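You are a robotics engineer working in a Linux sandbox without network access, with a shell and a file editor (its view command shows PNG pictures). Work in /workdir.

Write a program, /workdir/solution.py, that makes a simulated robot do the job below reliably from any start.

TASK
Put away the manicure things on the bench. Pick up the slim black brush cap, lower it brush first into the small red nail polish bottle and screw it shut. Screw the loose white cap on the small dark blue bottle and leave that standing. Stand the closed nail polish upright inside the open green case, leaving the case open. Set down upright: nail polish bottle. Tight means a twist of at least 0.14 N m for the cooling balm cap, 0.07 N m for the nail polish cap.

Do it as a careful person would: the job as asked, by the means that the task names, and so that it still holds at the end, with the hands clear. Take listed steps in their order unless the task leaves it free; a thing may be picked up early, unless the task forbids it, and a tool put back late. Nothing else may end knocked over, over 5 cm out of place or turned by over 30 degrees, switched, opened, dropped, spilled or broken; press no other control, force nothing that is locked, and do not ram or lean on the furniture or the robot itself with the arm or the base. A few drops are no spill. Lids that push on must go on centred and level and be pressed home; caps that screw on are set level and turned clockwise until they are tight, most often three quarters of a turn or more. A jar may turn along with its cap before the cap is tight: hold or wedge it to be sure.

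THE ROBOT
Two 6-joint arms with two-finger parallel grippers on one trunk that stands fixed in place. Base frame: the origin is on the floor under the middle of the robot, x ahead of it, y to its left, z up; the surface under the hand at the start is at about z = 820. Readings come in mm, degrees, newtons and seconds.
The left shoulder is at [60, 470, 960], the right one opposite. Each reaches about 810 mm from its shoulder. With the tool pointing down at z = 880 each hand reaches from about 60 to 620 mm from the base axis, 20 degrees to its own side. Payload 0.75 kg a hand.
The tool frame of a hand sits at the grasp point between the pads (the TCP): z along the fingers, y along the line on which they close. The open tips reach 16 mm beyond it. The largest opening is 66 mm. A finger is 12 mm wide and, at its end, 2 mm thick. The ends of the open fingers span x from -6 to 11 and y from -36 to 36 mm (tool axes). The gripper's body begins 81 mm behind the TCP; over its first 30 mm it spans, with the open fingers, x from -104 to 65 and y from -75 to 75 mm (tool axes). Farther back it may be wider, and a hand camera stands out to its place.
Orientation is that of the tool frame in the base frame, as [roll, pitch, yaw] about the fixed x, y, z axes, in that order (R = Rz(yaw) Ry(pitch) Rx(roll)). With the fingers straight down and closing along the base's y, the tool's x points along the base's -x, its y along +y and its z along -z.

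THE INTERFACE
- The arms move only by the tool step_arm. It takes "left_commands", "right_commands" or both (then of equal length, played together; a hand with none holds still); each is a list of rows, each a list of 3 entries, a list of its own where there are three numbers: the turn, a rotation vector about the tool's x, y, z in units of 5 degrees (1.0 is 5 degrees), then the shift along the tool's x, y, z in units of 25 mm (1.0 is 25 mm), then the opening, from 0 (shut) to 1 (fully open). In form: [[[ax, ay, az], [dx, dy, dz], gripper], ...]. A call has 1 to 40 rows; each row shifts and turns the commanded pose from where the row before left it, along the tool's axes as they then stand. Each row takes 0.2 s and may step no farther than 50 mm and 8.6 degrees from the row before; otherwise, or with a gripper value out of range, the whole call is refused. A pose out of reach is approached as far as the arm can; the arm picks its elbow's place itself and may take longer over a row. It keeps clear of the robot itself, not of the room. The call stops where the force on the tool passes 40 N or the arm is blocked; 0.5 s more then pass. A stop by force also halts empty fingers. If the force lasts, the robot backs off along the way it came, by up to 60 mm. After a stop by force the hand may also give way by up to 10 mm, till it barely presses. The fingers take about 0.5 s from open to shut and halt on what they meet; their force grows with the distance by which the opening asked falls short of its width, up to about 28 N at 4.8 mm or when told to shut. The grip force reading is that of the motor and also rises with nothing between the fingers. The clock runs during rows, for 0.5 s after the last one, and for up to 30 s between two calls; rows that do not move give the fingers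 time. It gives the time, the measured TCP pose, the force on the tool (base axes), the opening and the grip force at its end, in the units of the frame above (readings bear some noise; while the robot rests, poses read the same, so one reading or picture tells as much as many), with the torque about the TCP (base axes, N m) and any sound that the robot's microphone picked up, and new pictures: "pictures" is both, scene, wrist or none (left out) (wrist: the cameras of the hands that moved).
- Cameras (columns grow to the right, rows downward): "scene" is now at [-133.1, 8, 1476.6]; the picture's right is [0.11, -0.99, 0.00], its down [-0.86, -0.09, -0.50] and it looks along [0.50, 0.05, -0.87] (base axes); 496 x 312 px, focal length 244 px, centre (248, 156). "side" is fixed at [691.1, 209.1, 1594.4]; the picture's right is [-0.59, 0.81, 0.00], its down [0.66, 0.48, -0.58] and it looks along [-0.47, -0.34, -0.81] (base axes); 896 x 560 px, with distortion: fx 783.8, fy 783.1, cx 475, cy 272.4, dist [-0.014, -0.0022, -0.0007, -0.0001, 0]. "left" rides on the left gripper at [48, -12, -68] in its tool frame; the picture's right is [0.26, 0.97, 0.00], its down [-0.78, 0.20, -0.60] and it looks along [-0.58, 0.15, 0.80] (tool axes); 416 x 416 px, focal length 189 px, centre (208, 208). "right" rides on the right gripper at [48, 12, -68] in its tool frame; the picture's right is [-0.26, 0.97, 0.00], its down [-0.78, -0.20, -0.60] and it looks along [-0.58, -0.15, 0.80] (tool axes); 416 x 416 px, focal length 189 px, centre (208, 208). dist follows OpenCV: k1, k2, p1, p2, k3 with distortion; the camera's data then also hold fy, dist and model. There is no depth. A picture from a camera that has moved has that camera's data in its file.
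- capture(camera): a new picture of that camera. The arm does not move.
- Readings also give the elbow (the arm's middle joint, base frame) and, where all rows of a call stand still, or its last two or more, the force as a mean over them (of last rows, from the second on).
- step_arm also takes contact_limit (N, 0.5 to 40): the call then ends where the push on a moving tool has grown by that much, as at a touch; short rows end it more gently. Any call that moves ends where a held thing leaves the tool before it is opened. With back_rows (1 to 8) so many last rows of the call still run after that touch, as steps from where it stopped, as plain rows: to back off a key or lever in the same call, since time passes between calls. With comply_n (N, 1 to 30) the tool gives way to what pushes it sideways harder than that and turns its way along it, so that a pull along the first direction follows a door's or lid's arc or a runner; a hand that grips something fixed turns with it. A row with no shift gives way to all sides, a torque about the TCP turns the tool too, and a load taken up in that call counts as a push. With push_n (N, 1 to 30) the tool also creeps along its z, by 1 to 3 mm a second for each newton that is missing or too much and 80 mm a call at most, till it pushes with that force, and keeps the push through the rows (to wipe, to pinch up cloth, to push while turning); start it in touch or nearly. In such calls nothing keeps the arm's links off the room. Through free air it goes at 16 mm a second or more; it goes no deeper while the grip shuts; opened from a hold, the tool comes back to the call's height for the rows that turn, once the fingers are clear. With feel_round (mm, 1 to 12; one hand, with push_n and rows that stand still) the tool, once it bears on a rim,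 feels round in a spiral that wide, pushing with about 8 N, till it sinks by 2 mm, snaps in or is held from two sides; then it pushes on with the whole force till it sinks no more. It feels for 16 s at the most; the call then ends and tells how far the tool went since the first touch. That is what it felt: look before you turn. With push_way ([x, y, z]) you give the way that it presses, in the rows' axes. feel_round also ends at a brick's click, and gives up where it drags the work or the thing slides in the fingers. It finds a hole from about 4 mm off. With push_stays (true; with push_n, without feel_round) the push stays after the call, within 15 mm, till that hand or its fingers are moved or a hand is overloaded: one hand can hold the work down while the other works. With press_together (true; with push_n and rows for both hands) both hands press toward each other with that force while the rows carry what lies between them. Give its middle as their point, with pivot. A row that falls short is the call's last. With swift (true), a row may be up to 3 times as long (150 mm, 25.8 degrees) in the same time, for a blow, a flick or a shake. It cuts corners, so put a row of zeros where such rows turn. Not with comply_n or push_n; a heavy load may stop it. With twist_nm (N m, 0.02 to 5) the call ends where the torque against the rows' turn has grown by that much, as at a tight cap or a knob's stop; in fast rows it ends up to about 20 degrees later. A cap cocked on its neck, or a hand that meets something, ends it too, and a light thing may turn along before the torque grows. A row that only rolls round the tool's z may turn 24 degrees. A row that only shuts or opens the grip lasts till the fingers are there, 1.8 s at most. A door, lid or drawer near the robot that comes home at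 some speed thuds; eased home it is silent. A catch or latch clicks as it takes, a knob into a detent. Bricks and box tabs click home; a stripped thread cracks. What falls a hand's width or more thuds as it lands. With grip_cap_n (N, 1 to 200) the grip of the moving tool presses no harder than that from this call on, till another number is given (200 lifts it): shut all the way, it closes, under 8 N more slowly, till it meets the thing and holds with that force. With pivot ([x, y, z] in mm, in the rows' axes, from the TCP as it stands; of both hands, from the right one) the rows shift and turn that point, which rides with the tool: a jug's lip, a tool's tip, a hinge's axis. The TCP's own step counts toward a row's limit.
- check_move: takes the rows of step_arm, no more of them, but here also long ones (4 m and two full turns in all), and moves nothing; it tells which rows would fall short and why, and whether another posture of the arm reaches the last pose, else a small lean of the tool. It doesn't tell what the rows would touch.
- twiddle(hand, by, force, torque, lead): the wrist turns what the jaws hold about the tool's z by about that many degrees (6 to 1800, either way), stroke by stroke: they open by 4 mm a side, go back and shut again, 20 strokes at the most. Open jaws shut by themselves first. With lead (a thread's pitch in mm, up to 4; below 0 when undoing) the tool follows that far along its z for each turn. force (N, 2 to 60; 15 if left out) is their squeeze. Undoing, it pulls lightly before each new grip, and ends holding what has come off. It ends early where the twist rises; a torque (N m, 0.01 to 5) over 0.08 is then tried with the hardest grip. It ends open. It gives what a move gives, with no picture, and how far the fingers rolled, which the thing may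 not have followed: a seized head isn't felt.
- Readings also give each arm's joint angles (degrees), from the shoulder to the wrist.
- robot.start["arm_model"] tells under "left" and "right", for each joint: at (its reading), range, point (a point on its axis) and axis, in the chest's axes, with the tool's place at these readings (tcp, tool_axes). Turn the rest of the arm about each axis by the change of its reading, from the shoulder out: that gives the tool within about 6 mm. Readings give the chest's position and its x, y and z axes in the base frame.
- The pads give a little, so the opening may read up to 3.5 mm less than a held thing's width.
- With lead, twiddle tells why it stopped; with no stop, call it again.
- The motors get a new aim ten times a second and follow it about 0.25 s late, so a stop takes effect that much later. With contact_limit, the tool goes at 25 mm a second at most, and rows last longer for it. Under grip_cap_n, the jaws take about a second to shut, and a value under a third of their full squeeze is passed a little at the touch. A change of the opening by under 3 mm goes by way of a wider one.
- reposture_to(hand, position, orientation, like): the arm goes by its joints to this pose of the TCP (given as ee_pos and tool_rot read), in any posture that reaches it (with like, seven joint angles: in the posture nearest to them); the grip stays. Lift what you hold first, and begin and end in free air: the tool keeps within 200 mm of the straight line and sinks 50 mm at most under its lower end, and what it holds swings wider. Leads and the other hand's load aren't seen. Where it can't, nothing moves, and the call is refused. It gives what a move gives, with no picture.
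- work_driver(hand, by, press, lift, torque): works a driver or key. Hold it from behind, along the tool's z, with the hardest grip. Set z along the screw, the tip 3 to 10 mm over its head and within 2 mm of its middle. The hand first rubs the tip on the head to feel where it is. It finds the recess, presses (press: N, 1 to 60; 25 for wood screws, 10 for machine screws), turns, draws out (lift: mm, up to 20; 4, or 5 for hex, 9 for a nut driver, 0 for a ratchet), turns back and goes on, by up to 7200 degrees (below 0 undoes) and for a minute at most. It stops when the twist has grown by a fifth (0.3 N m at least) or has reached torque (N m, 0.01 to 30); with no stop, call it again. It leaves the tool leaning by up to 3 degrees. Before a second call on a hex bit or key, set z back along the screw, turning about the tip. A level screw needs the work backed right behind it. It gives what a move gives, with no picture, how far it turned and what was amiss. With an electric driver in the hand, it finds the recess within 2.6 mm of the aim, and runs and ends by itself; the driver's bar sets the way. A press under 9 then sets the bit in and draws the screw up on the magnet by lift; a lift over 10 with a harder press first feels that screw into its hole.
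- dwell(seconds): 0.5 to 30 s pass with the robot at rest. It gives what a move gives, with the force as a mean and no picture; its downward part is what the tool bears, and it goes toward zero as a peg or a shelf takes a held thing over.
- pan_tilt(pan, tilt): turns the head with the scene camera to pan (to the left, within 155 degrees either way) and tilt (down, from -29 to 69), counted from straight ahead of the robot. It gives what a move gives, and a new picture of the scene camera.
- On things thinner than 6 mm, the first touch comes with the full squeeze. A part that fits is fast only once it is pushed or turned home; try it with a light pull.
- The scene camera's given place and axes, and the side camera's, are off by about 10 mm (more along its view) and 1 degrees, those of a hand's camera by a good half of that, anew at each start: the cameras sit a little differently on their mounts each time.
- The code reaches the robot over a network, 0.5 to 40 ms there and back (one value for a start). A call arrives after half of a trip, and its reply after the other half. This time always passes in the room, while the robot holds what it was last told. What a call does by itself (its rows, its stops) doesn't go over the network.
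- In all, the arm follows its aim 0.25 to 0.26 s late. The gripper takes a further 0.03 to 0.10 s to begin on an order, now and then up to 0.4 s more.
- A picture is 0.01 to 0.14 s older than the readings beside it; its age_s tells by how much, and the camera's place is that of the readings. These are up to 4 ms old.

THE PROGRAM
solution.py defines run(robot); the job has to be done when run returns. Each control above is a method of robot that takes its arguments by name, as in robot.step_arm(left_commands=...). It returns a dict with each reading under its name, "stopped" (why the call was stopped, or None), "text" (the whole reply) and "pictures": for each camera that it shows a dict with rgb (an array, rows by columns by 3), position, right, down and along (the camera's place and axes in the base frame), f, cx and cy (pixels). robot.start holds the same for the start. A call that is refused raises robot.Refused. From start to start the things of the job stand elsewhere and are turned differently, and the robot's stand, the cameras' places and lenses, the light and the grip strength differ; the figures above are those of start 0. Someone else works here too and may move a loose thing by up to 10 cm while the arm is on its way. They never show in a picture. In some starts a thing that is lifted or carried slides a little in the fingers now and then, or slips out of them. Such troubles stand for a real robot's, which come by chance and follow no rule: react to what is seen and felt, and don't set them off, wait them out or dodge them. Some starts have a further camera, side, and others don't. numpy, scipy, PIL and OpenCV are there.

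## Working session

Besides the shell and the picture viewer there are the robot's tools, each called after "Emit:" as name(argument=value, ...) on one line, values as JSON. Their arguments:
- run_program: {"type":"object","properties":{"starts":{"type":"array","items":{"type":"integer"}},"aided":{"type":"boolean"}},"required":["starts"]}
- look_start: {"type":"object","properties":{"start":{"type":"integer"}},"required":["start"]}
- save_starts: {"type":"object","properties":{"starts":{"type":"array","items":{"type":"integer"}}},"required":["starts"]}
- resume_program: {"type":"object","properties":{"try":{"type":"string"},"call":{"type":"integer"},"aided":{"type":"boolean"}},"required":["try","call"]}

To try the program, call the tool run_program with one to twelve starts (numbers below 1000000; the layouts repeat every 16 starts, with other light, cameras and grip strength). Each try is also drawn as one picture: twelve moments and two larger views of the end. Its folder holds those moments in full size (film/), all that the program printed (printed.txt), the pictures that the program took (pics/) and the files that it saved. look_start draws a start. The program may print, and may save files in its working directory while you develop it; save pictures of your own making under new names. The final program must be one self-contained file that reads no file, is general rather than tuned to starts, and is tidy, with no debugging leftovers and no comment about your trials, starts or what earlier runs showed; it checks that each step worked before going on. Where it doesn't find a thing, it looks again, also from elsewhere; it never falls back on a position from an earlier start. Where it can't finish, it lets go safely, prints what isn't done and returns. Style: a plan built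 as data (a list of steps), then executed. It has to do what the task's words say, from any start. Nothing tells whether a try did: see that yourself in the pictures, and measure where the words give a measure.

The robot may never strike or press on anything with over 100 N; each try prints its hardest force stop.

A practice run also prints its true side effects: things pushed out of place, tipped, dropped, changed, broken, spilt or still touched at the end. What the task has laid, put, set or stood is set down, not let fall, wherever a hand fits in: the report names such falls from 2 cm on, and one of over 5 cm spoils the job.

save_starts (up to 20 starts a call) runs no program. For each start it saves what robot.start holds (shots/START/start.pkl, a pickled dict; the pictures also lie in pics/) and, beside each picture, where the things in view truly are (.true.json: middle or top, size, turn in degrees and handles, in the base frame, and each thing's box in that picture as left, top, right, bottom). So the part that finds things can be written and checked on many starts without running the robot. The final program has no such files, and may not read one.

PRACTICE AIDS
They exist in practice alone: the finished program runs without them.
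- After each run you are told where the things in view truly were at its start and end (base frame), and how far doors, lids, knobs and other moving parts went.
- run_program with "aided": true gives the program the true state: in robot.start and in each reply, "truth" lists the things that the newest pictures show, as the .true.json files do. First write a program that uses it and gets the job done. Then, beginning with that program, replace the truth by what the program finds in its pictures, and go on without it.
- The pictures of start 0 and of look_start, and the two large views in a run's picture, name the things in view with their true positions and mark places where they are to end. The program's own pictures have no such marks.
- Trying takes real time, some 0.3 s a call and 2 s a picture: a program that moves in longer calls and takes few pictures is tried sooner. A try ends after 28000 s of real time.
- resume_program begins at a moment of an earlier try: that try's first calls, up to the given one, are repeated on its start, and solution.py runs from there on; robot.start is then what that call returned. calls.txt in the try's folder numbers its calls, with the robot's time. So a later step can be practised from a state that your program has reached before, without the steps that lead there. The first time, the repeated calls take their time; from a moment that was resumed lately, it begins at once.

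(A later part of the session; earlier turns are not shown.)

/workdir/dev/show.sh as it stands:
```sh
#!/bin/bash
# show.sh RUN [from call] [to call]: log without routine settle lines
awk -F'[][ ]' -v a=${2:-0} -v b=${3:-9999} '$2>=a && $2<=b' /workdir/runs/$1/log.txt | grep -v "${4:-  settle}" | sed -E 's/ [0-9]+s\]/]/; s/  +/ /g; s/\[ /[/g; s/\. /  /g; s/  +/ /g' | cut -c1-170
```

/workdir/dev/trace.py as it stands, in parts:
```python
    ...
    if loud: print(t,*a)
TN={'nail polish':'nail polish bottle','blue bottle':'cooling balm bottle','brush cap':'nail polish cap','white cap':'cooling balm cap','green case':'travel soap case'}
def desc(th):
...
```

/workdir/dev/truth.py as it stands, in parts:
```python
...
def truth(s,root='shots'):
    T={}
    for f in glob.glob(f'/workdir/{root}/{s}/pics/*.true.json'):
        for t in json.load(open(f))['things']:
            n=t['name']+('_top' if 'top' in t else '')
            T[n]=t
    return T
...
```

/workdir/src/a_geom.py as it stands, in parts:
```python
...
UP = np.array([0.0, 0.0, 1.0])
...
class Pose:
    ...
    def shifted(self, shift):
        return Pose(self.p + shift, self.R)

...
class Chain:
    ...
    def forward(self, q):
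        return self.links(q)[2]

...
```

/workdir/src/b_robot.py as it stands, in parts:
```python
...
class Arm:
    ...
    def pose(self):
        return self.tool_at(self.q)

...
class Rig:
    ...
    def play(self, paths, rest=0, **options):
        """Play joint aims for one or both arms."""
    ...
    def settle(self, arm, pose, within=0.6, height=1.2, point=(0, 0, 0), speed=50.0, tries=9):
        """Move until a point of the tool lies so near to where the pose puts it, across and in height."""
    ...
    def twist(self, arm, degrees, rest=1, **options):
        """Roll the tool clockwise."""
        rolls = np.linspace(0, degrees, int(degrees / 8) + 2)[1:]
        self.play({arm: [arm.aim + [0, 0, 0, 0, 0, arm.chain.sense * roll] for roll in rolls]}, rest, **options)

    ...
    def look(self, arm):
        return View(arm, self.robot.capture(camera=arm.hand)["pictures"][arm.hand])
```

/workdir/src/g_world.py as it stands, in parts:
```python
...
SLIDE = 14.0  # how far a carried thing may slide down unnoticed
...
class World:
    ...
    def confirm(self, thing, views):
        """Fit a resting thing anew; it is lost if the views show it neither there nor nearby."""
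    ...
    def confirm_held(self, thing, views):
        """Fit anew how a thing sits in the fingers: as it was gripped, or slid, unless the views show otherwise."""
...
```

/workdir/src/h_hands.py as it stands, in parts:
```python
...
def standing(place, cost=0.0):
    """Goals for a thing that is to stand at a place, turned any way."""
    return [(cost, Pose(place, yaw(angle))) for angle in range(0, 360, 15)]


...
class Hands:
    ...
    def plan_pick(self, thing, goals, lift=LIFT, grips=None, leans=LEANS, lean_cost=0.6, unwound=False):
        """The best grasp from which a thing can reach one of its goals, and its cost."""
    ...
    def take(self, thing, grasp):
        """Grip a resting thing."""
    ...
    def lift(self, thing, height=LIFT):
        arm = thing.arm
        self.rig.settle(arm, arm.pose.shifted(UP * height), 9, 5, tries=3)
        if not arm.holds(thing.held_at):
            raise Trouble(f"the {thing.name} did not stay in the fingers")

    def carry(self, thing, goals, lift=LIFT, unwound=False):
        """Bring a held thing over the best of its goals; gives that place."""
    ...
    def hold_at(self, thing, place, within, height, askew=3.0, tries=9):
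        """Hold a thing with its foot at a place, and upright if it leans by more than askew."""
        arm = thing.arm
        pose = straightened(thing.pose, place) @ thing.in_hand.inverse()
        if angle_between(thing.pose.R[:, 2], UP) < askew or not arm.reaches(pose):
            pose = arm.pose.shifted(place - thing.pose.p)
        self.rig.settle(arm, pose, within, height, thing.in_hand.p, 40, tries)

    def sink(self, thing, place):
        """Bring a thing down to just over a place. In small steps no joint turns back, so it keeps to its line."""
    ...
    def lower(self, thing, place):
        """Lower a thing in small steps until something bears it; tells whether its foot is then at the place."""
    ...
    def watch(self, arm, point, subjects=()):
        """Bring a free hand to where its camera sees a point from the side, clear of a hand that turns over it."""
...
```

```bash
cd /workdir; dev/show.sh 029_start43 130 235 | grep -A70 "plan white" | grep "fit\|enter\|grip\|TROU" | cut -c1-135 | awk 'NR<=14 || /enter/ || /TROU/ || NR>30'; echo;  dev/show.sh 029_start48 150 300 | grep -A90 "plan white" | grep "fit\|enter\|grip\|TROU" | cut -c1-135 | awk 'NR<=12 || /enter/ || /TROU/ || NR>34' | head -40
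```

```text
[146] fit 0.92 white cap [388.7 -53.1 0 ] tilt0.0 | err[-0.2 0.3 -0.3] tilt0 yaw-90.0 
[153] grip r [389.1 -53.3 16.8] q6 5 F[6 6 8.] w22.2
[157] fit 0.93 blue bottle [450.7 -128.6 0 ] tilt0.0 | err[0.7 -0.2 -0.1] tilt0 yaw-1.0 
[160] fit 0.97 white cap [446.8 -129 92 ] tilt0.5 inhand[0.1 -0 -1.2] a0.1 w22.2 | err[0.9 0.3 -0.3] tilt0 yaw75.0 
[160] fit 0.93 blue bottle [450.9 -128.5 0 ] tilt0.0 | err[1 -0.1 -0.1] tilt0 yaw-1.0 
[166] fit 0.94 white cap [451.3 -128.9 70.5] tilt0.5 inhand[0.1 0 -1.2] a0.1 w22.2 | err[0.4 0.5 -0.8] tilt1 yaw76.0 
[166] fit 0.91 blue bottle [451 -128.4 0 ] tilt0.0 | err[1 0 -0.1] tilt0 yaw-1.0 
[168] enter False (0, 0, 0) foot -0.9 r [452.7 -127.8 83.6] q6 -172 F[11 8 17.] w22.2
[171] fit 0.93 white cap [450.4 -128.9 74.9] tilt0.7 inhand[0.3 0 -1.2] a0.1 w22.2 | err[0.6 0.5 -0.4] tilt3 yaw76.0 
[171] fit 0.86 blue bottle [450.9 -128.1 0 ] tilt0.0 | err[0.9 0.3 -0.1] tilt0 yaw-1.0 
[175] fit 0.90 white cap [449.4 -129 70.1] tilt0.6 inhand[0.2 0 -1.2] a0.1 w22.2 | err[0.6 0.4 -0.2] tilt3 yaw76.0 
[175] fit 0.88 blue bottle [451 -128 0.] tilt0.0 | err[1.1 0.4 -0.1] tilt0 yaw-1.0 
[177] enter False (-1.7, 0, 0) foot -0.1 r [450.5 -128.2 84.4] q6 -171 F[12 12 15.] w22.2
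[180] fit 0.90 white cap [446.6 -131.9 74.3] tilt0.9 inhand[0.2 0 -1.2] a0.1 w22.2 | err[0.8 0.6 -1 ] tilt4 yaw76.0 
[188] enter False (1.7, 0, 0) foot -0.8 r [453.6 -126.4 83.8] q6 -172 F[12 11 16.] w22.2
[197] enter False (0, -1.7, 0) foot -0.4 r [451.4 -125.6 84.1] q6 -171 F[12 11 16.] w22.1
[206] enter False (0, 1.7, 0) foot -0.8 r [452.9 -129.7 83.8] q6 -172 F[12 10 16.] w22.1
[209] TROUBLE put the white cap on the blue bottle : the white cap does not find the neck
[215] fit 0.89 white cap [450.7 -128 92.1] tilt0.2 inhand[0.2 0 -1.2] a0.1 w22.1 | err[0.7 0.4 -0.2] tilt3 yaw76.0 
[215] fit 0.92 blue bottle [451.4 -127.9 0 ] tilt0.0 | err[0.4 0.5 -0.1] tilt0 yaw-1.0 
[227] fit 0.93 white cap [451.5 -128.1 70.3] tilt1.3 inhand[0.2 0 -1.2] a0.1 w22.1 | err[0.4 0.2 -1 ] tilt2 yaw76.0 
[227] fit 0.89 blue bottle [451.4 -127.7 0 ] tilt0.0 | err[0.4 0.7 -0.1] tilt0 yaw-1.0 
[229] enter True (0, 0, 0) foot -5.5 r [451.2 -128.2 79.1] q6 -171 F[3 2 5.] w22.1

[177] fit 0.91 white cap [342.2 -3.7 0 ] tilt0.0 | err[1 0.8 -0.3] tilt0 yaw-90.0 
[183] grip r [342.4 -3.1 18.9] q6 149 F[-10 -17 -0.] w21.9
[188] fit 0.90 blue bottle [426.8 -68 0 ] tilt0.0 | err[0.5 -0.5 -0.1] tilt0 yaw-52.0 
[191] fit 0.90 white cap [428.1 -66.7 97 ] tilt1.2 inhand[0.1 -0 0.9] a0.6 w21.9 | err[-0.2 -0.4 -0.3] tilt1 yaw-150.0 
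[191] fit 0.91 blue bottle [427 -68.1 0 ] tilt0.0 | err[0.7 -0.6 -0.1] tilt0 yaw-52.0 
[196] fit 0.87 white cap [427.2 -68.3 71.5] tilt1.1 inhand[0.2 -0 0.9] a0.6 w21.9 | err[-0.1 0 -0.8] tilt1 yaw-150.0 
[196] fit 0.96 blue bottle [427 -68 0.] tilt0.0 | err[0.8 -0.5 -0.1] tilt0 yaw-52.0 
[198] enter False (0, 0, 0) foot -0.0 r [427.9 -67.8 86.7] q6 -163 F[15 15 9.] w21.9
[201] fit 0.82 white cap [427 -68.2 78.9] tilt1.6 inhand[0.2 -0 0.9] a0.6 w21.9 | err[-0.3 0.1 -0.4] tilt1 yaw-150.0 
[201] fit 0.96 blue bottle [427 -67.9 0 ] tilt0.0 | err[0.7 -0.4 -0.1] tilt0 yaw-52.0 
[208] fit 0.83 white cap [425.1 -69.1 69.5] tilt1.5 inhand[0.2 -0 0.9] a0.6 w21.9 | err[-0.1 0.1 -0.8] tilt1 yaw-150.0 
[208] fit 0.96 blue bottle [426.8 -68.2 0 ] tilt0.0 | err[0.6 -0.7 -0.1] tilt0 yaw-52.0 
[210] enter False (-1.7, 0, 0) foot -0.6 r [425.7 -69.6 86.1] q6 -163 F[14 15 10.] w21.9
[220] enter False (1.7, 0, 0) foot -0.4 r [428.7 -67.3 86.3] q6 -163 F[10 10 18.] w21.9
[228] enter False (0, -1.7, 0) foot -0.6 r [426.3 -66.5 86 ] q6 -162 F[12 12 15.] w21.9
[239] enter False (0, 1.7, 0) foot -1.0 r [427.7 -70 85.6] q6 -163 F[10 12 15.] w21.9
[242] TROUBLE put the white cap on the blue bottle : the white cap does not find the neck
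[265] fit 0.91 blue bottle [316.7 7 0 ] tilt0.0 | err[1.5 1.5 -0.1] tilt0 yaw23.0 
[268] fit 0.78 white cap [318.2 8.6 81.3] tilt1.5 inhand[0.5 -0 -2.3] a0.6 w21.8 | err[1 2.3 2 ] tilt3 yaw-135.0 
[268] fit 0.81 blue bottle [316.9 7.2 0 ] tilt0.0 | err[1.7 1.7 -0.1] tilt0 yaw23.0 
[275] fit 0.92 white cap [316.8 6.6 70.3] tilt1.7 inhand[0.1 -0 -2.3] a0.6 w21.8 | err[0.6 1.3 2 ] tilt3 yaw-135.0 
[275] fit 0.79 blue bottle [316.9 7.2 0 ] tilt0.0 | err[1.7 1.7 -0.1] tilt0 yaw23.0 
[277] enter True (0, 0, 0) foot -8.8 r [316.3 6 74.8] q6 -163 F[8 15 0.] w21.8
[297] fit 0.56 blue bottle [358.7 13.7 91.2] tilt44.7 inhand[-0.8 0.1 -2.8] a0.7 w21.8 | err[1.2 0.3 0.3] tilt45 yaw-142.0 
```

```bash
cd /workdir; grep "== " runs/029_start48/log.txt | cut -c1-70 | sed -n 7,10p; cat > dev/e16.py <<'EOF'
def experiment(job):
    rig,world,hands=job.rig,job.world,job.hands; bottle=world.balm; cap=bottle.cap; P=G['P']
    mouth=bottle.bare.height; lift=mouth-bottle.seat+SLIDE+8; seats=standing(bottle.pose(UP*bottle.seat))
    hands.take(cap,hands.plan_pick(cap,seats,lift,lean_cost=6,unwound=True)[1]); hands.lift(cap); hands.carry(cap,seats,lift,unwound=True)
    arm,other=cap.arm,rig.other(cap.arm); world.confirm(bottle,[world.look(arm)])
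    eyes=[arm]+[other]*hands.watch(other,bottle.pose(UP*mouth),[bottle,cap])
    def tr(): b,c=P.truth['cooling balm bottle'],P.truth['cooling balm cap']; return 'B%s t%s C-B%s t%s'%(b['centre'],b['tilt'],np.subtract(c['centre'],b['centre']),c['tilt'])
    for nudge,wide in (((2,0,0),3),((-2,0,0),3),((0,2,0),3),((0,-2,0),3),((2,0,0),5),((0,2,0),5),((-2,-2,0),5)):
        views=[world.look(e) for e in eyes]; world.confirm_held(cap,views); world.confirm(bottle,views[:1])
        over=np.r_[(bottle.pose.p+arm.pose.R@nudge)[:2],world.z+mouth]
        hands.hold_at(cap,over+UP*12,3,11,tries=3); hands.sink(cap,over); t=P.last['clock']
        try: rig.play({arm:[arm.aim]},2,push_n=8,feel_round=wide,push_way=list(-arm.chain.forward(arm.aim).R[2]))
        except Trouble as e: print(e)
        txt=[l for l in P.last['text'].split('\n') if 'fe' in l.lower() and 'left_' not in l][:1]
        world.look(other); print(nudge,wide,'%.0fs'%(P.last['clock']-t),'foot',cap.pose.p-bottle.pose.p-UP*mouth,tr(),arm.force,[x[:150] for x in txt])
        rig.twist(arm,-8); rig.settle(arm,arm.pose.shifted(UP*(world.z+mouth+14-cap.pose.p[2])),9,5,tries=3); rig.twist(arm,8); world.look(other); print('   up',tr())
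        if P.truth['cooling balm bottle']['centre'][2]>857: break
PLAN=[('exp',experiment)]
EOF
```

```text
[144 189s] == (from 109) tighten the brush cap rel 244 38
[155 209s] == (from 144) set the nail polish down rel 237 38
[175 233s] == (from 155) make room for the blue bottle rel 237 38
[242 296s] == (from 175) put the white cap on the blue bottle rel 237 
```

```bash
cd /workdir; ls; ls dev src; wc -l src/*.py
```

```text
__pycache__
dev
pics
runs
shots
solution.py
src
start0
v
dev:
__pycache__
a1.py
a10.py
a11.py
a12.py
a13.py
a14.py
a15.py
a16.py
a17.py
a18.py
a19.py
a2.py
a20.py
a21.py
a22.py
a23.py
a24.py
a25.py
a26.py
a27.py
a28.py
a29.py
a3.py
a30.py
a31.py
a32.py
a33.py
a34.py
a35.py
a4.py
a5.py
a6.py
a7.py
a8.py
a9.py
ba.py
base.py
cal0.pkl
cal10.pkl
cal12.pkl
cal14.pkl
cal6.pkl
drop.py
e1.py
e10.py
e11.py
e12.py
e13.py
e14.py
e15.py
e16.py
e2.py
e3.py
e4.py
e5.py
e6.py
e7.py
e8.py
e9.py
he.pkl
he4.pkl
id0.pkl
id1.pkl
id2.pkl
lib.py
mk.sh
old_d_shapes.py
s0_air.pkl
s0_blue.pkl
s0_cal.pkl
s0_in.pkl
s0_over.pkl
show.sh
sub.py
sum.sh
trace.py
truth.py
x.py

src:
a_geom.py
b_robot.py
c_calib.py
d_shapes.py
e_search.py
f_space.py
g_world.py
h_hands.py
i_job.py
j_plan.py
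  149 src/a_geom.py
  198 src/b_robot.py
  270 src/c_calib.py
  184 src/d_shapes.py
   92 src/e_search.py
   63 src/f_space.py
  220 src/g_world.py
  297 src/h_hands.py
  347 src/i_job.py
   52 src/j_plan.py
 1872 total
```

```bash
cd /workdir; cat src/i_job.py src/j_plan.py
```

```text
# ------------------------------------------------------------------- the job

WORK_AREA = np.array(list(itertools.product(range(315, 480, 10), range(-330, 331, 10))), float)
NEAR_HOME = 30.0  # how far from its first place the blue bottle may be left
CASE_FLOOR = np.array([0.0, -3.0, 3.0])
IDLE_TORQUE = 0.06  # what the wrist reads while it turns freely
NUDGES = [(0, 0, 0), (-1.7, 0, 0), (1.7, 0, 0), (0, -1.7, 0), (0, 1.7, 0)]  # where a cap feels for the neck, in tool axes


class Job:
    """The steps of the job. Each does nothing if its aim is already reached."""

    def __init__(self, robot):
        self.rig = Rig(robot)
        self.world = World(self.rig)
        self.hands = Hands(self.rig, self.world)
        self.in_doubt = False

    def calibrate(self):
        if self.world.clutter is None:
            self.world.calibrate()

    def spots(self, thing, wish, count=3):
        """The best free spots of the bench for a thing, as (cost, place); wish gives each place's own cost."""
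        room = self.world.space(without=[thing]).room(WORK_AREA) - thing.shape.radius
        places = np.c_[WORK_AREA, np.full(len(room), self.world.z)]
        costs = wish(places) + (np.maximum(0, 55 - room) / 25) ** 2 + BLOCKED * (room < 18)
        spots = []
        for i in np.argsort(costs):
            if len(spots) < count and all(norm(places[i] - place) > 25 for _, place in spots):
                spots.append((costs[i], places[i]))
        return spots

    def goals(self, thing, wish):
        return [goal for cost, place in self.spots(thing, wish) for goal in standing(place, cost)]

    @staticmethod
    def upright_reach(arm, places, height):
        """The cost of reaching down to some places from this height over them."""
        spare = arm.chain.upper + arm.chain.fore - np.linalg.norm(
            places + UP * (height + arm.chain.hand) - arm.chain.shoulder, axis=-1)
        return (np.maximum(0, 30 - spare) / 20) ** 2 + BLOCKED * (spare < 12)

    def turning_cost(self, arm, bottle, place):
        """The cost of a hand's turning a bottle's cap all round at a place."""
        space, body = self.world.space(without=[bottle, bottle.cap]), Body(bottle.cap.grip.width + OPENING)
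        over = place + UP * (bottle.cap_grip.height + PAD)
        return (self.upright_reach(arm, place, bottle.cap_grip.height + PAD + STANDOFF)
                + max(space.risk(body, arm.facing(over, roll=roll)) for roll in range(0, 360, 30)))

    def make_room(self, bottle):
        """Have a bottle stand where a hand can get its cap and turn it all round."""
        world, cap = self.world, bottle.cap
        if bottle.stage == TIGHT or bottle.held_by_cap:
            return
        extra = {arm: 0.0 for arm in self.rig.arms}
        if bottle.stage == OPEN:
            extra = {arm: BLOCKED * (cap.arm is not arm) if cap.arm else
                     min(3.0, self.upright_reach(arm, cap.pose.p, cap.grip.height + PAD + STANDOFF))
                     + norm(cap.pose.p - arm.chain.shoulder) / 100 for arm in extra}
        extra = {arm: cost - min(extra.values()) for arm, cost in extra.items()}
        here = bottle.pose.p
        staying = min(cost + self.turning_cost(arm, bottle, here) for arm, cost in extra.items())
        if bottle.arm:
            staying = np.inf
        if staying < 1.2:
            return
        spots = []
        for arm, cost in extra.items():
            def wish(places):
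                far = np.linalg.norm(places - bottle.home, axis=1)
                return (far / 200 + 0.7 * (bottle is world.balm and far > NEAR_HOME)
                        + self.upright_reach(arm, places, bottle.cap_grip.height + PAD + STANDOFF))
            spots += [(cost + own, self.turning_cost(arm, bottle, place), place)
                      for own, place in self.spots(bottle, wish, 8) if cost + own < BLOCKED]
        spots = sorted(spots, key=lambda spot: spot[0] + spot[1])[:3]
        if not spots:
            raise Trouble(f"there is no room for the {bottle.name}")
        if staying > spots[0][1] + 0.6:
            least = spots[0][0] + spots[0][1]
            self.hands.bring(bottle, [goal for a, b, place in spots for goal in standing(place, a + b - least)])

    def put_cap_on(self, bottle):
        """Pick up a bottle's cap and lower it onto the neck, watched by both hands' cameras."""
        world, hands, cap = self.world, self.hands, bottle.cap
        if bottle.stage > OPEN:
            return
        mouth = bottle.bare.height
        lift = mouth - bottle.seat + SLIDE + 8
        seats = standing(bottle.pose(UP * bottle.seat))
        if not cap.arm:
            hands.take(cap, hands.plan_pick(cap, seats, lift, lean_cost=6, unwound=True)[1])
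            hands.lift(cap)
        hands.carry(cap, seats, lift, unwound=True)
        arm, other = cap.arm, self.rig.other(cap.arm)
        world.confirm(bottle, [world.look(arm)])
        eyes = [arm] + [other] * hands.watch(other, bottle.pose(UP * mouth), [bottle, cap])
        if not any(self.enter(bottle, eyes, nudge) for nudge in NUDGES):
            hands.lift(cap)
            raise Trouble(f"the {cap.name} does not find the neck")
        for height in np.arange(mouth - 13, bottle.seat + 7, -9):
            hands.hold_at(cap, bottle.pose(UP * height), 0.8, 3, askew=90, tries=4)
        seated = hands.lower(cap, bottle.pose(UP * bottle.seat))
        views = world.views_of(bottle, [world.look(eye) for eye in eyes])
        pose, score = fit_shape(bottle.bare, views, bottle.pose, ON_BENCH)
        seated = seated and score > SEEN and norm((pose.p - cap.pose.p)[:2]) < 3.5
        bottle.reach_stage(CAPPED)
        bottle.hand_to(arm, bottle.pose if seated else cap.pose @ Pose(-UP * bottle.seat), bottle.cap_grip)
        cap.hand_to(None)
        if not seated:
            self.try_thread(bottle, eyes)

    def enter(self, bottle, eyes, nudge):
        """Line a cap up over its bottle and lower it a little; tells whether it passed the neck's rim."""
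        world, cap, arm = self.world, bottle.cap, bottle.cap.arm
        mouth = world.z + bottle.bare.height
        if cap.pose.p[2] < mouth + 2:
            self.rig.shift(arm, UP * 14)
        for _ in range(4):
            views = [world.look(eye) for eye in eyes]
            world.confirm_held(cap, views)
            world.confirm(bottle, views[:1])
            over = np.r_[(bottle.pose.p + arm.pose.R @ nudge)[:2], mouth]
            if norm((over - cap.pose.p)[:2]) < 0.9 and cap.pose.p[2] < mouth + 5:
                break
            self.hands.hold_at(cap, over + UP * 12, 3, 11, tries=3)
            self.hands.sink(cap, over)
        for depth in (4.5, 6.0):
            self.rig.shift(arm, over - UP * depth - cap.pose.p, speed=20)
            if cap.pose.p[2] < mouth - 3:
                return True
        return False

    def take_cap(self, bottle):
        """Grip the cap of a standing bottle straight from above, with the wrist unwound."""
        self.hands.take(bottle, self.hands.plan_pick(bottle, [], grips=[bottle.cap_grip], leans=[0], unwound=True)[1])

    @staticmethod
    def well_gripped(bottle, arm):
        return arm.grip == 0 and abs(arm.width - bottle.cap_grip.width) < 2.5

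    def coaxial(self, bottle, arm):
        """Whether a hand holds a bottle's cap so that a roll of the wrist turns it cleanly."""
        held = arm.pose.inverse() @ bottle.pose
        pad = held(UP * bottle.cap_grip.height) - UP * PAD
        return (self.well_gripped(bottle, arm) and norm(pad[:2]) < 3 and abs(pad[2]) < 5
                and angle_between(held.R[:, 2], -UP) < 5)

    def screw(self, bottle):
        """Press the cap on and turn it clockwise as far as the wrist goes."""
        world, rig, hands = self.world, self.rig, self.hands
        if bottle.stage > CAPPED:
            return
        if bottle.arm and not (self.coaxial(bottle, bottle.arm) and bottle.arm.roll < -60):
            hands.release(bottle, world.z)
        if not bottle.arm:
            self.take_cap(bottle)
        arm, other = bottle.arm, rig.other(bottle.arm)
        eyes = [arm] + [other] * hands.watch(other, bottle.pose(UP * bottle.bare.height), [bottle])
        rig.twist(arm, ROLL_END - arm.roll, push_n=8, push_way=list(-arm.chain.forward(arm.aim).R[2]))
        bottle.hand_to(arm, straightened(bottle.pose, np.r_[bottle.pose.p[:2], world.z]))
        self.try_thread(bottle, eyes)

    def try_thread(self, bottle, eyes):
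        """Lift a cap a little; its thread has taken if the bottle is seen to come along."""
        below = straightened(bottle.pose, np.r_[bottle.pose.p[:2], self.world.z])
        self.hands.lift(bottle, 20)
        views = [self.world.look(eye) for eye in eyes]
        turns = [Pose(R=yaw(angle)) for angle in range(0, bottle.shape.period, 30)]
        stayed = best_fit(bottle.bare, views, [below @ t for t in turns], ON_BENCH)
        came = best_fit(bottle.bare, views, [bottle.pose @ t for t in turns], [3, 3, 3, 2, 2, 15])
        if came[1] < max(stayed[1], 0.75 * SEEN):
            bottle.leave_cap()
            self.hands.lift(bottle.cap, bottle.bare.height - bottle.seat + 10)
            raise Trouble(f"the thread of the {bottle.cap.name} did not take")
        bottle.hand_to(bottle.arm, came[0])
        bottle.reach_stage(SCREWED)

    def tighten(self, bottle):
        """Hold the bottle in one hand and turn the cap with the other until the torque says it is tight."""
        hands = self.hands
        if bottle.stage == TIGHT:
            return
        if not bottle.arm:
            self.take_cap(bottle)
            hands.lift(bottle)
        arm, holder = bottle.arm, self.rig.other(bottle.arm)
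        arounds = range(0, 360, 90 if bottle.grip.square else 15)
        hands.meet(bottle, bottle.grip, [grasp_pose(bottle.grip, around, 90) for around in arounds], turning=True)
        try:
            for _ in range(4):
                if not (self.coaxial(bottle, arm) and arm.roll < 70):
                    self.regrip(bottle)
                if self.turn_tight(bottle, arm):
                    bottle.reach_stage(TIGHT)
                    break
            else:
                raise Trouble(f"the {bottle.cap.name} did not get tight")
            if not self.well_gripped(bottle, arm):
                self.regrip(bottle)
        finally:
            if self.well_gripped(bottle, arm):
                bottle.hand_to(arm, grip=bottle.cap_grip)
            hands.draw_back(self.rig.other(bottle.arm))

    def turn_tight(self, bottle, arm):
        """Turn a cap in small steps until the torque is twice what is asked, or the fingers slip above that asked.

        The joint sticks and slips, so the torque is a mean over some steps. A cap that slips
        wanders out of the fingers, so the turning ends when they close in.
        """
        width, torques, slipping = arm.width, [], 0
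        while arm.roll < ROLL_END - 2 and arm.width > width - 1.2 and len(torques) < 60:
            self.rig.twist(arm, 2, rest=0)
            torques.append(arm.torque - IDLE_TORQUE)
            load = sum(torques[-6:]) / 6 / bottle.torque
            slipping += load > 1.2
            if load > 2.1 or slipping > 18:
                return True
        return False

    def regrip(self, bottle):
        """While one hand holds a bottle crosswise, the other takes its cap anew with the wrist unwound."""
        rig, holder, arm = self.rig, bottle.arm, self.rig.other(bottle.arm)
        rig.set_grip(arm, bottle.cap_grip.width + OPENING)
        rig.move({arm: arm.pose.backed(25)}, 50)
        tools = [grasp_pose(bottle.cap_grip, around, 0) for around in range(0, 360, 10)]
        tool = min(tools, key=lambda tool: arm.strain(bottle.pose @ tool) * 30
                   + arm.chain.sense * arm.joints_for(bottle.pose @ tool)[5])
        rig.move({arm: (bottle.pose @ tool).backed(25)})
        self.world.confirm_held(bottle, [self.world.look(arm), self.world.look(holder)])
        rig.settle(arm, bottle.pose @ tool)
        rig.set_grip(arm, 0)
        if not self.well_gripped(bottle, arm):
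            raise Trouble(f"the fingers missed the {bottle.cap.name}")

    def set_aside(self, bottle):
        """Stand a closed bottle on the bench, where the hand that reaches the case can get it."""
        case = self.world.case
        if not bottle.arm:
            return
        shoulder = min((arm.chain.shoulder for arm in self.rig.arms), key=lambda place: norm(case.pose.p - place))
        self.hands.bring(bottle, self.goals(bottle, lambda places: (
            (np.maximum(0, np.linalg.norm(places - shoulder, axis=1) - 560) / 90) ** 2
            + self.upright_reach(bottle.arm, places, 120)
            + np.linalg.norm(places - case.pose.p, axis=1) / 300)))

    def put_back(self, bottle):
        """Stand a bottle where it stood at first."""
        home, arm = bottle.home, bottle.arm
        if bottle.held_by_cap:
            self.hands.bring(bottle, self.goals(bottle, lambda places: (
                self.upright_reach(arm, places, 130) + np.linalg.norm(places - home, axis=1) / 25)))
        if bottle.arm or norm((bottle.pose.p - home)[:2]) > NEAR_HOME:
            shifts = [(0, 0, 0)] + [yaw(angle)[:, 0] * 15 for angle in (120, 180, 240)]
            self.hands.bring(bottle, [goal for shift in shifts for goal in standing(home + shift, norm(shift) / 40)])

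    def stowed(self, bottle):
        place = self.world.case.pose.inverse()(bottle.pose.p)
        return not bottle.arm and bottle.upright and abs(place[0]) < 36 and abs(place[1]) < 20

    def stow(self, bottle):
        """Stand a bottle in the open case."""
        case = self.world.case
        if not self.stowed(bottle):
            self.hands.bring(bottle, standing(case.pose(CASE_FLOOR)), lift=36 + SLIDE + 8, into=case)
        if not self.stowed(bottle):
            raise Trouble(f"the {bottle.name} does not stand in the case")

    def look_over(self, bottle):
        """See that a bottle still stands as it was left."""
        self.clear_hands()
        self.world.confirm(bottle, best_views(self.world.survey(self.rig.arms), bottle.middle))

    def take_stock(self):
        """See what the hands still hold, and find what is lost. In doubt, empty them and look at everything."""
        world, in_doubt, self.in_doubt = self.world, self.in_doubt, False
        for arm in self.rig.arms:
            thing = world.load(arm)
            if thing and not arm.holds(thing.held_at):
                thing.hand_to(None)
                thing.lost = True
        if in_doubt:
            self.clear_hands()
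            views = world.survey(self.rig.arms)
            for bottle in (world.polish, world.balm):
                world.recognise(bottle, views)
            for thing in world.things:
                world.search(thing, views, SEEN if thing.lost else SURE)
        free = [arm for arm in self.rig.arms if not world.load(arm)]
        for arms in (free, self.rig.arms):
            lost = [thing for thing in world.things if thing.lost]
            if lost and arms:
                for arm in sorted(self.rig.arms, key=lambda arm: arm.pose.p[2]):
                    self.hands.park(arm)
                views = world.survey(arms)
                for thing in lost:
                    world.search(thing, views, SEEN)
        for thing in world.things:
            if thing.lost:
                raise Trouble(f"the {thing.name} is nowhere to be seen")

    def set_down(self, arm):
        """Stand what a hand holds on a free spot nearby."""
        thing = self.world.load(arm)
        if thing:
            self.hands.bring(thing, self.goals(thing, lambda places: (
                self.upright_reach(arm, places, 130) + np.linalg.norm(places - thing.home, axis=1) / 200)))

    def lay_nearer(self, thing):
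        """Move a lying thing to where a hand can take it squarely."""
        hands = self.hands
        hands.take(thing, hands.plan_pick(thing, [], grips=thing.shared[:1], leans=SLANTING)[1])
        arm, lying = thing.arm, thing.pose.R
        hands.lift(thing)
        spots = self.spots(thing, lambda places: 3 * self.upright_reach(arm, places, 190))
        hands.carry(thing, [(cost, Pose(place + UP * thing.shape.radius, goal.R @ lying) @ Pose(-thing.shape.middle))
                            for cost, place in spots for _, goal in standing(place)])
        hands.let_go(arm)

    def right_fallen(self):
        """Pick up what lies on its side, and turn it upright by passing it to the other hand."""
        hands = self.hands
        for thing in self.world.things:
            if not thing.arm and not thing.upright:
                for arm in self.rig.arms:
                    self.set_down(arm)
                if not hands.plan_pick(thing, [], grips=thing.shared[:1], leans=CROSSWISE)[1]:
                    self.lay_nearer(thing)
                hands.take(thing, hands.plan_pick(thing, [], grips=thing.shared[:1], leans=CROSSWISE)[1])
                hands.lift(thing)
            if thing.held_crosswise:
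                hands.hand_over(thing)
                if isinstance(thing, Bottle):
                    self.set_down(thing.arm)

    def clear_hands(self):
        """Set down whatever is still held, and take both hands away."""
        for arm in self.rig.arms:
            with contextlib.suppress(Trouble):
                self.set_down(arm)
            if self.world.load(arm):
                self.hands.let_go(arm)
        for arm in self.rig.arms:
            self.hands.park(arm)


# ------------------------------------------------------------------ the plan

TRIES_A_STEP, TRIES_IN_ALL = 6, 20

# Each step: what it does, the method that does it, and the bottles that it is about.
PLAN = [
    ("look over the bench", Job.calibrate),
    ("find the things", Job.take_stock),
    ("right what has fallen", Job.right_fallen),
    ("make room for the nail polish", Job.make_room, "polish"),
    ("lower the brush cap into the nail polish", Job.put_cap_on, "polish"),
    ("screw the brush cap on", Job.screw, "polish"),
    ("tighten the brush cap", Job.tighten, "polish"),
    ("set the nail polish down", Job.set_aside, "polish"),
    ("make room for the blue bottle", Job.make_room, "balm"),
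    ("put the white cap on the blue bottle", Job.put_cap_on, "balm"),
    ("screw the white cap on", Job.screw, "balm"),
    ("tighten the white cap", Job.tighten, "balm"),
    ("leave the blue bottle standing in its place", Job.put_back, "balm"),
    ("stand the nail polish in the case", Job.stow, "polish"),
    ("see that the blue bottle still stands", Job.look_over, "balm"),
    ("take the hands away", Job.clear_hands),
]


def carry_out(job, plan):
    """Go through a plan, from its top again after any trouble; gives the steps that are left undone."""
    failures, done = collections.Counter(), 0
    while sum(failures.values()) < TRIES_IN_ALL and max(failures.values(), default=0) < TRIES_A_STEP:
        for index, (words, step, *bottles) in enumerate(plan):
            try:
                step(job, *[getattr(job.world, name) for name in bottles])
            except Trouble as trouble:
                print(f"Could not {words}: {trouble}.")
                failures[index] += 1
                job.in_doubt = failures[index] % 2 == 0
                done = index if bottles else done
                break
        else:
            return []
    return plan[done:-1]


def run(robot):
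    job = Job(robot)
    undone = carry_out(job, PLAN)
    if undone and job.world.clutter is not None:
        with contextlib.suppress(Trouble):
            job.clear_hands()
    print("Not done: " + "; ".join(step[0] for step in undone) + "." if undone else "The job is done.")
```

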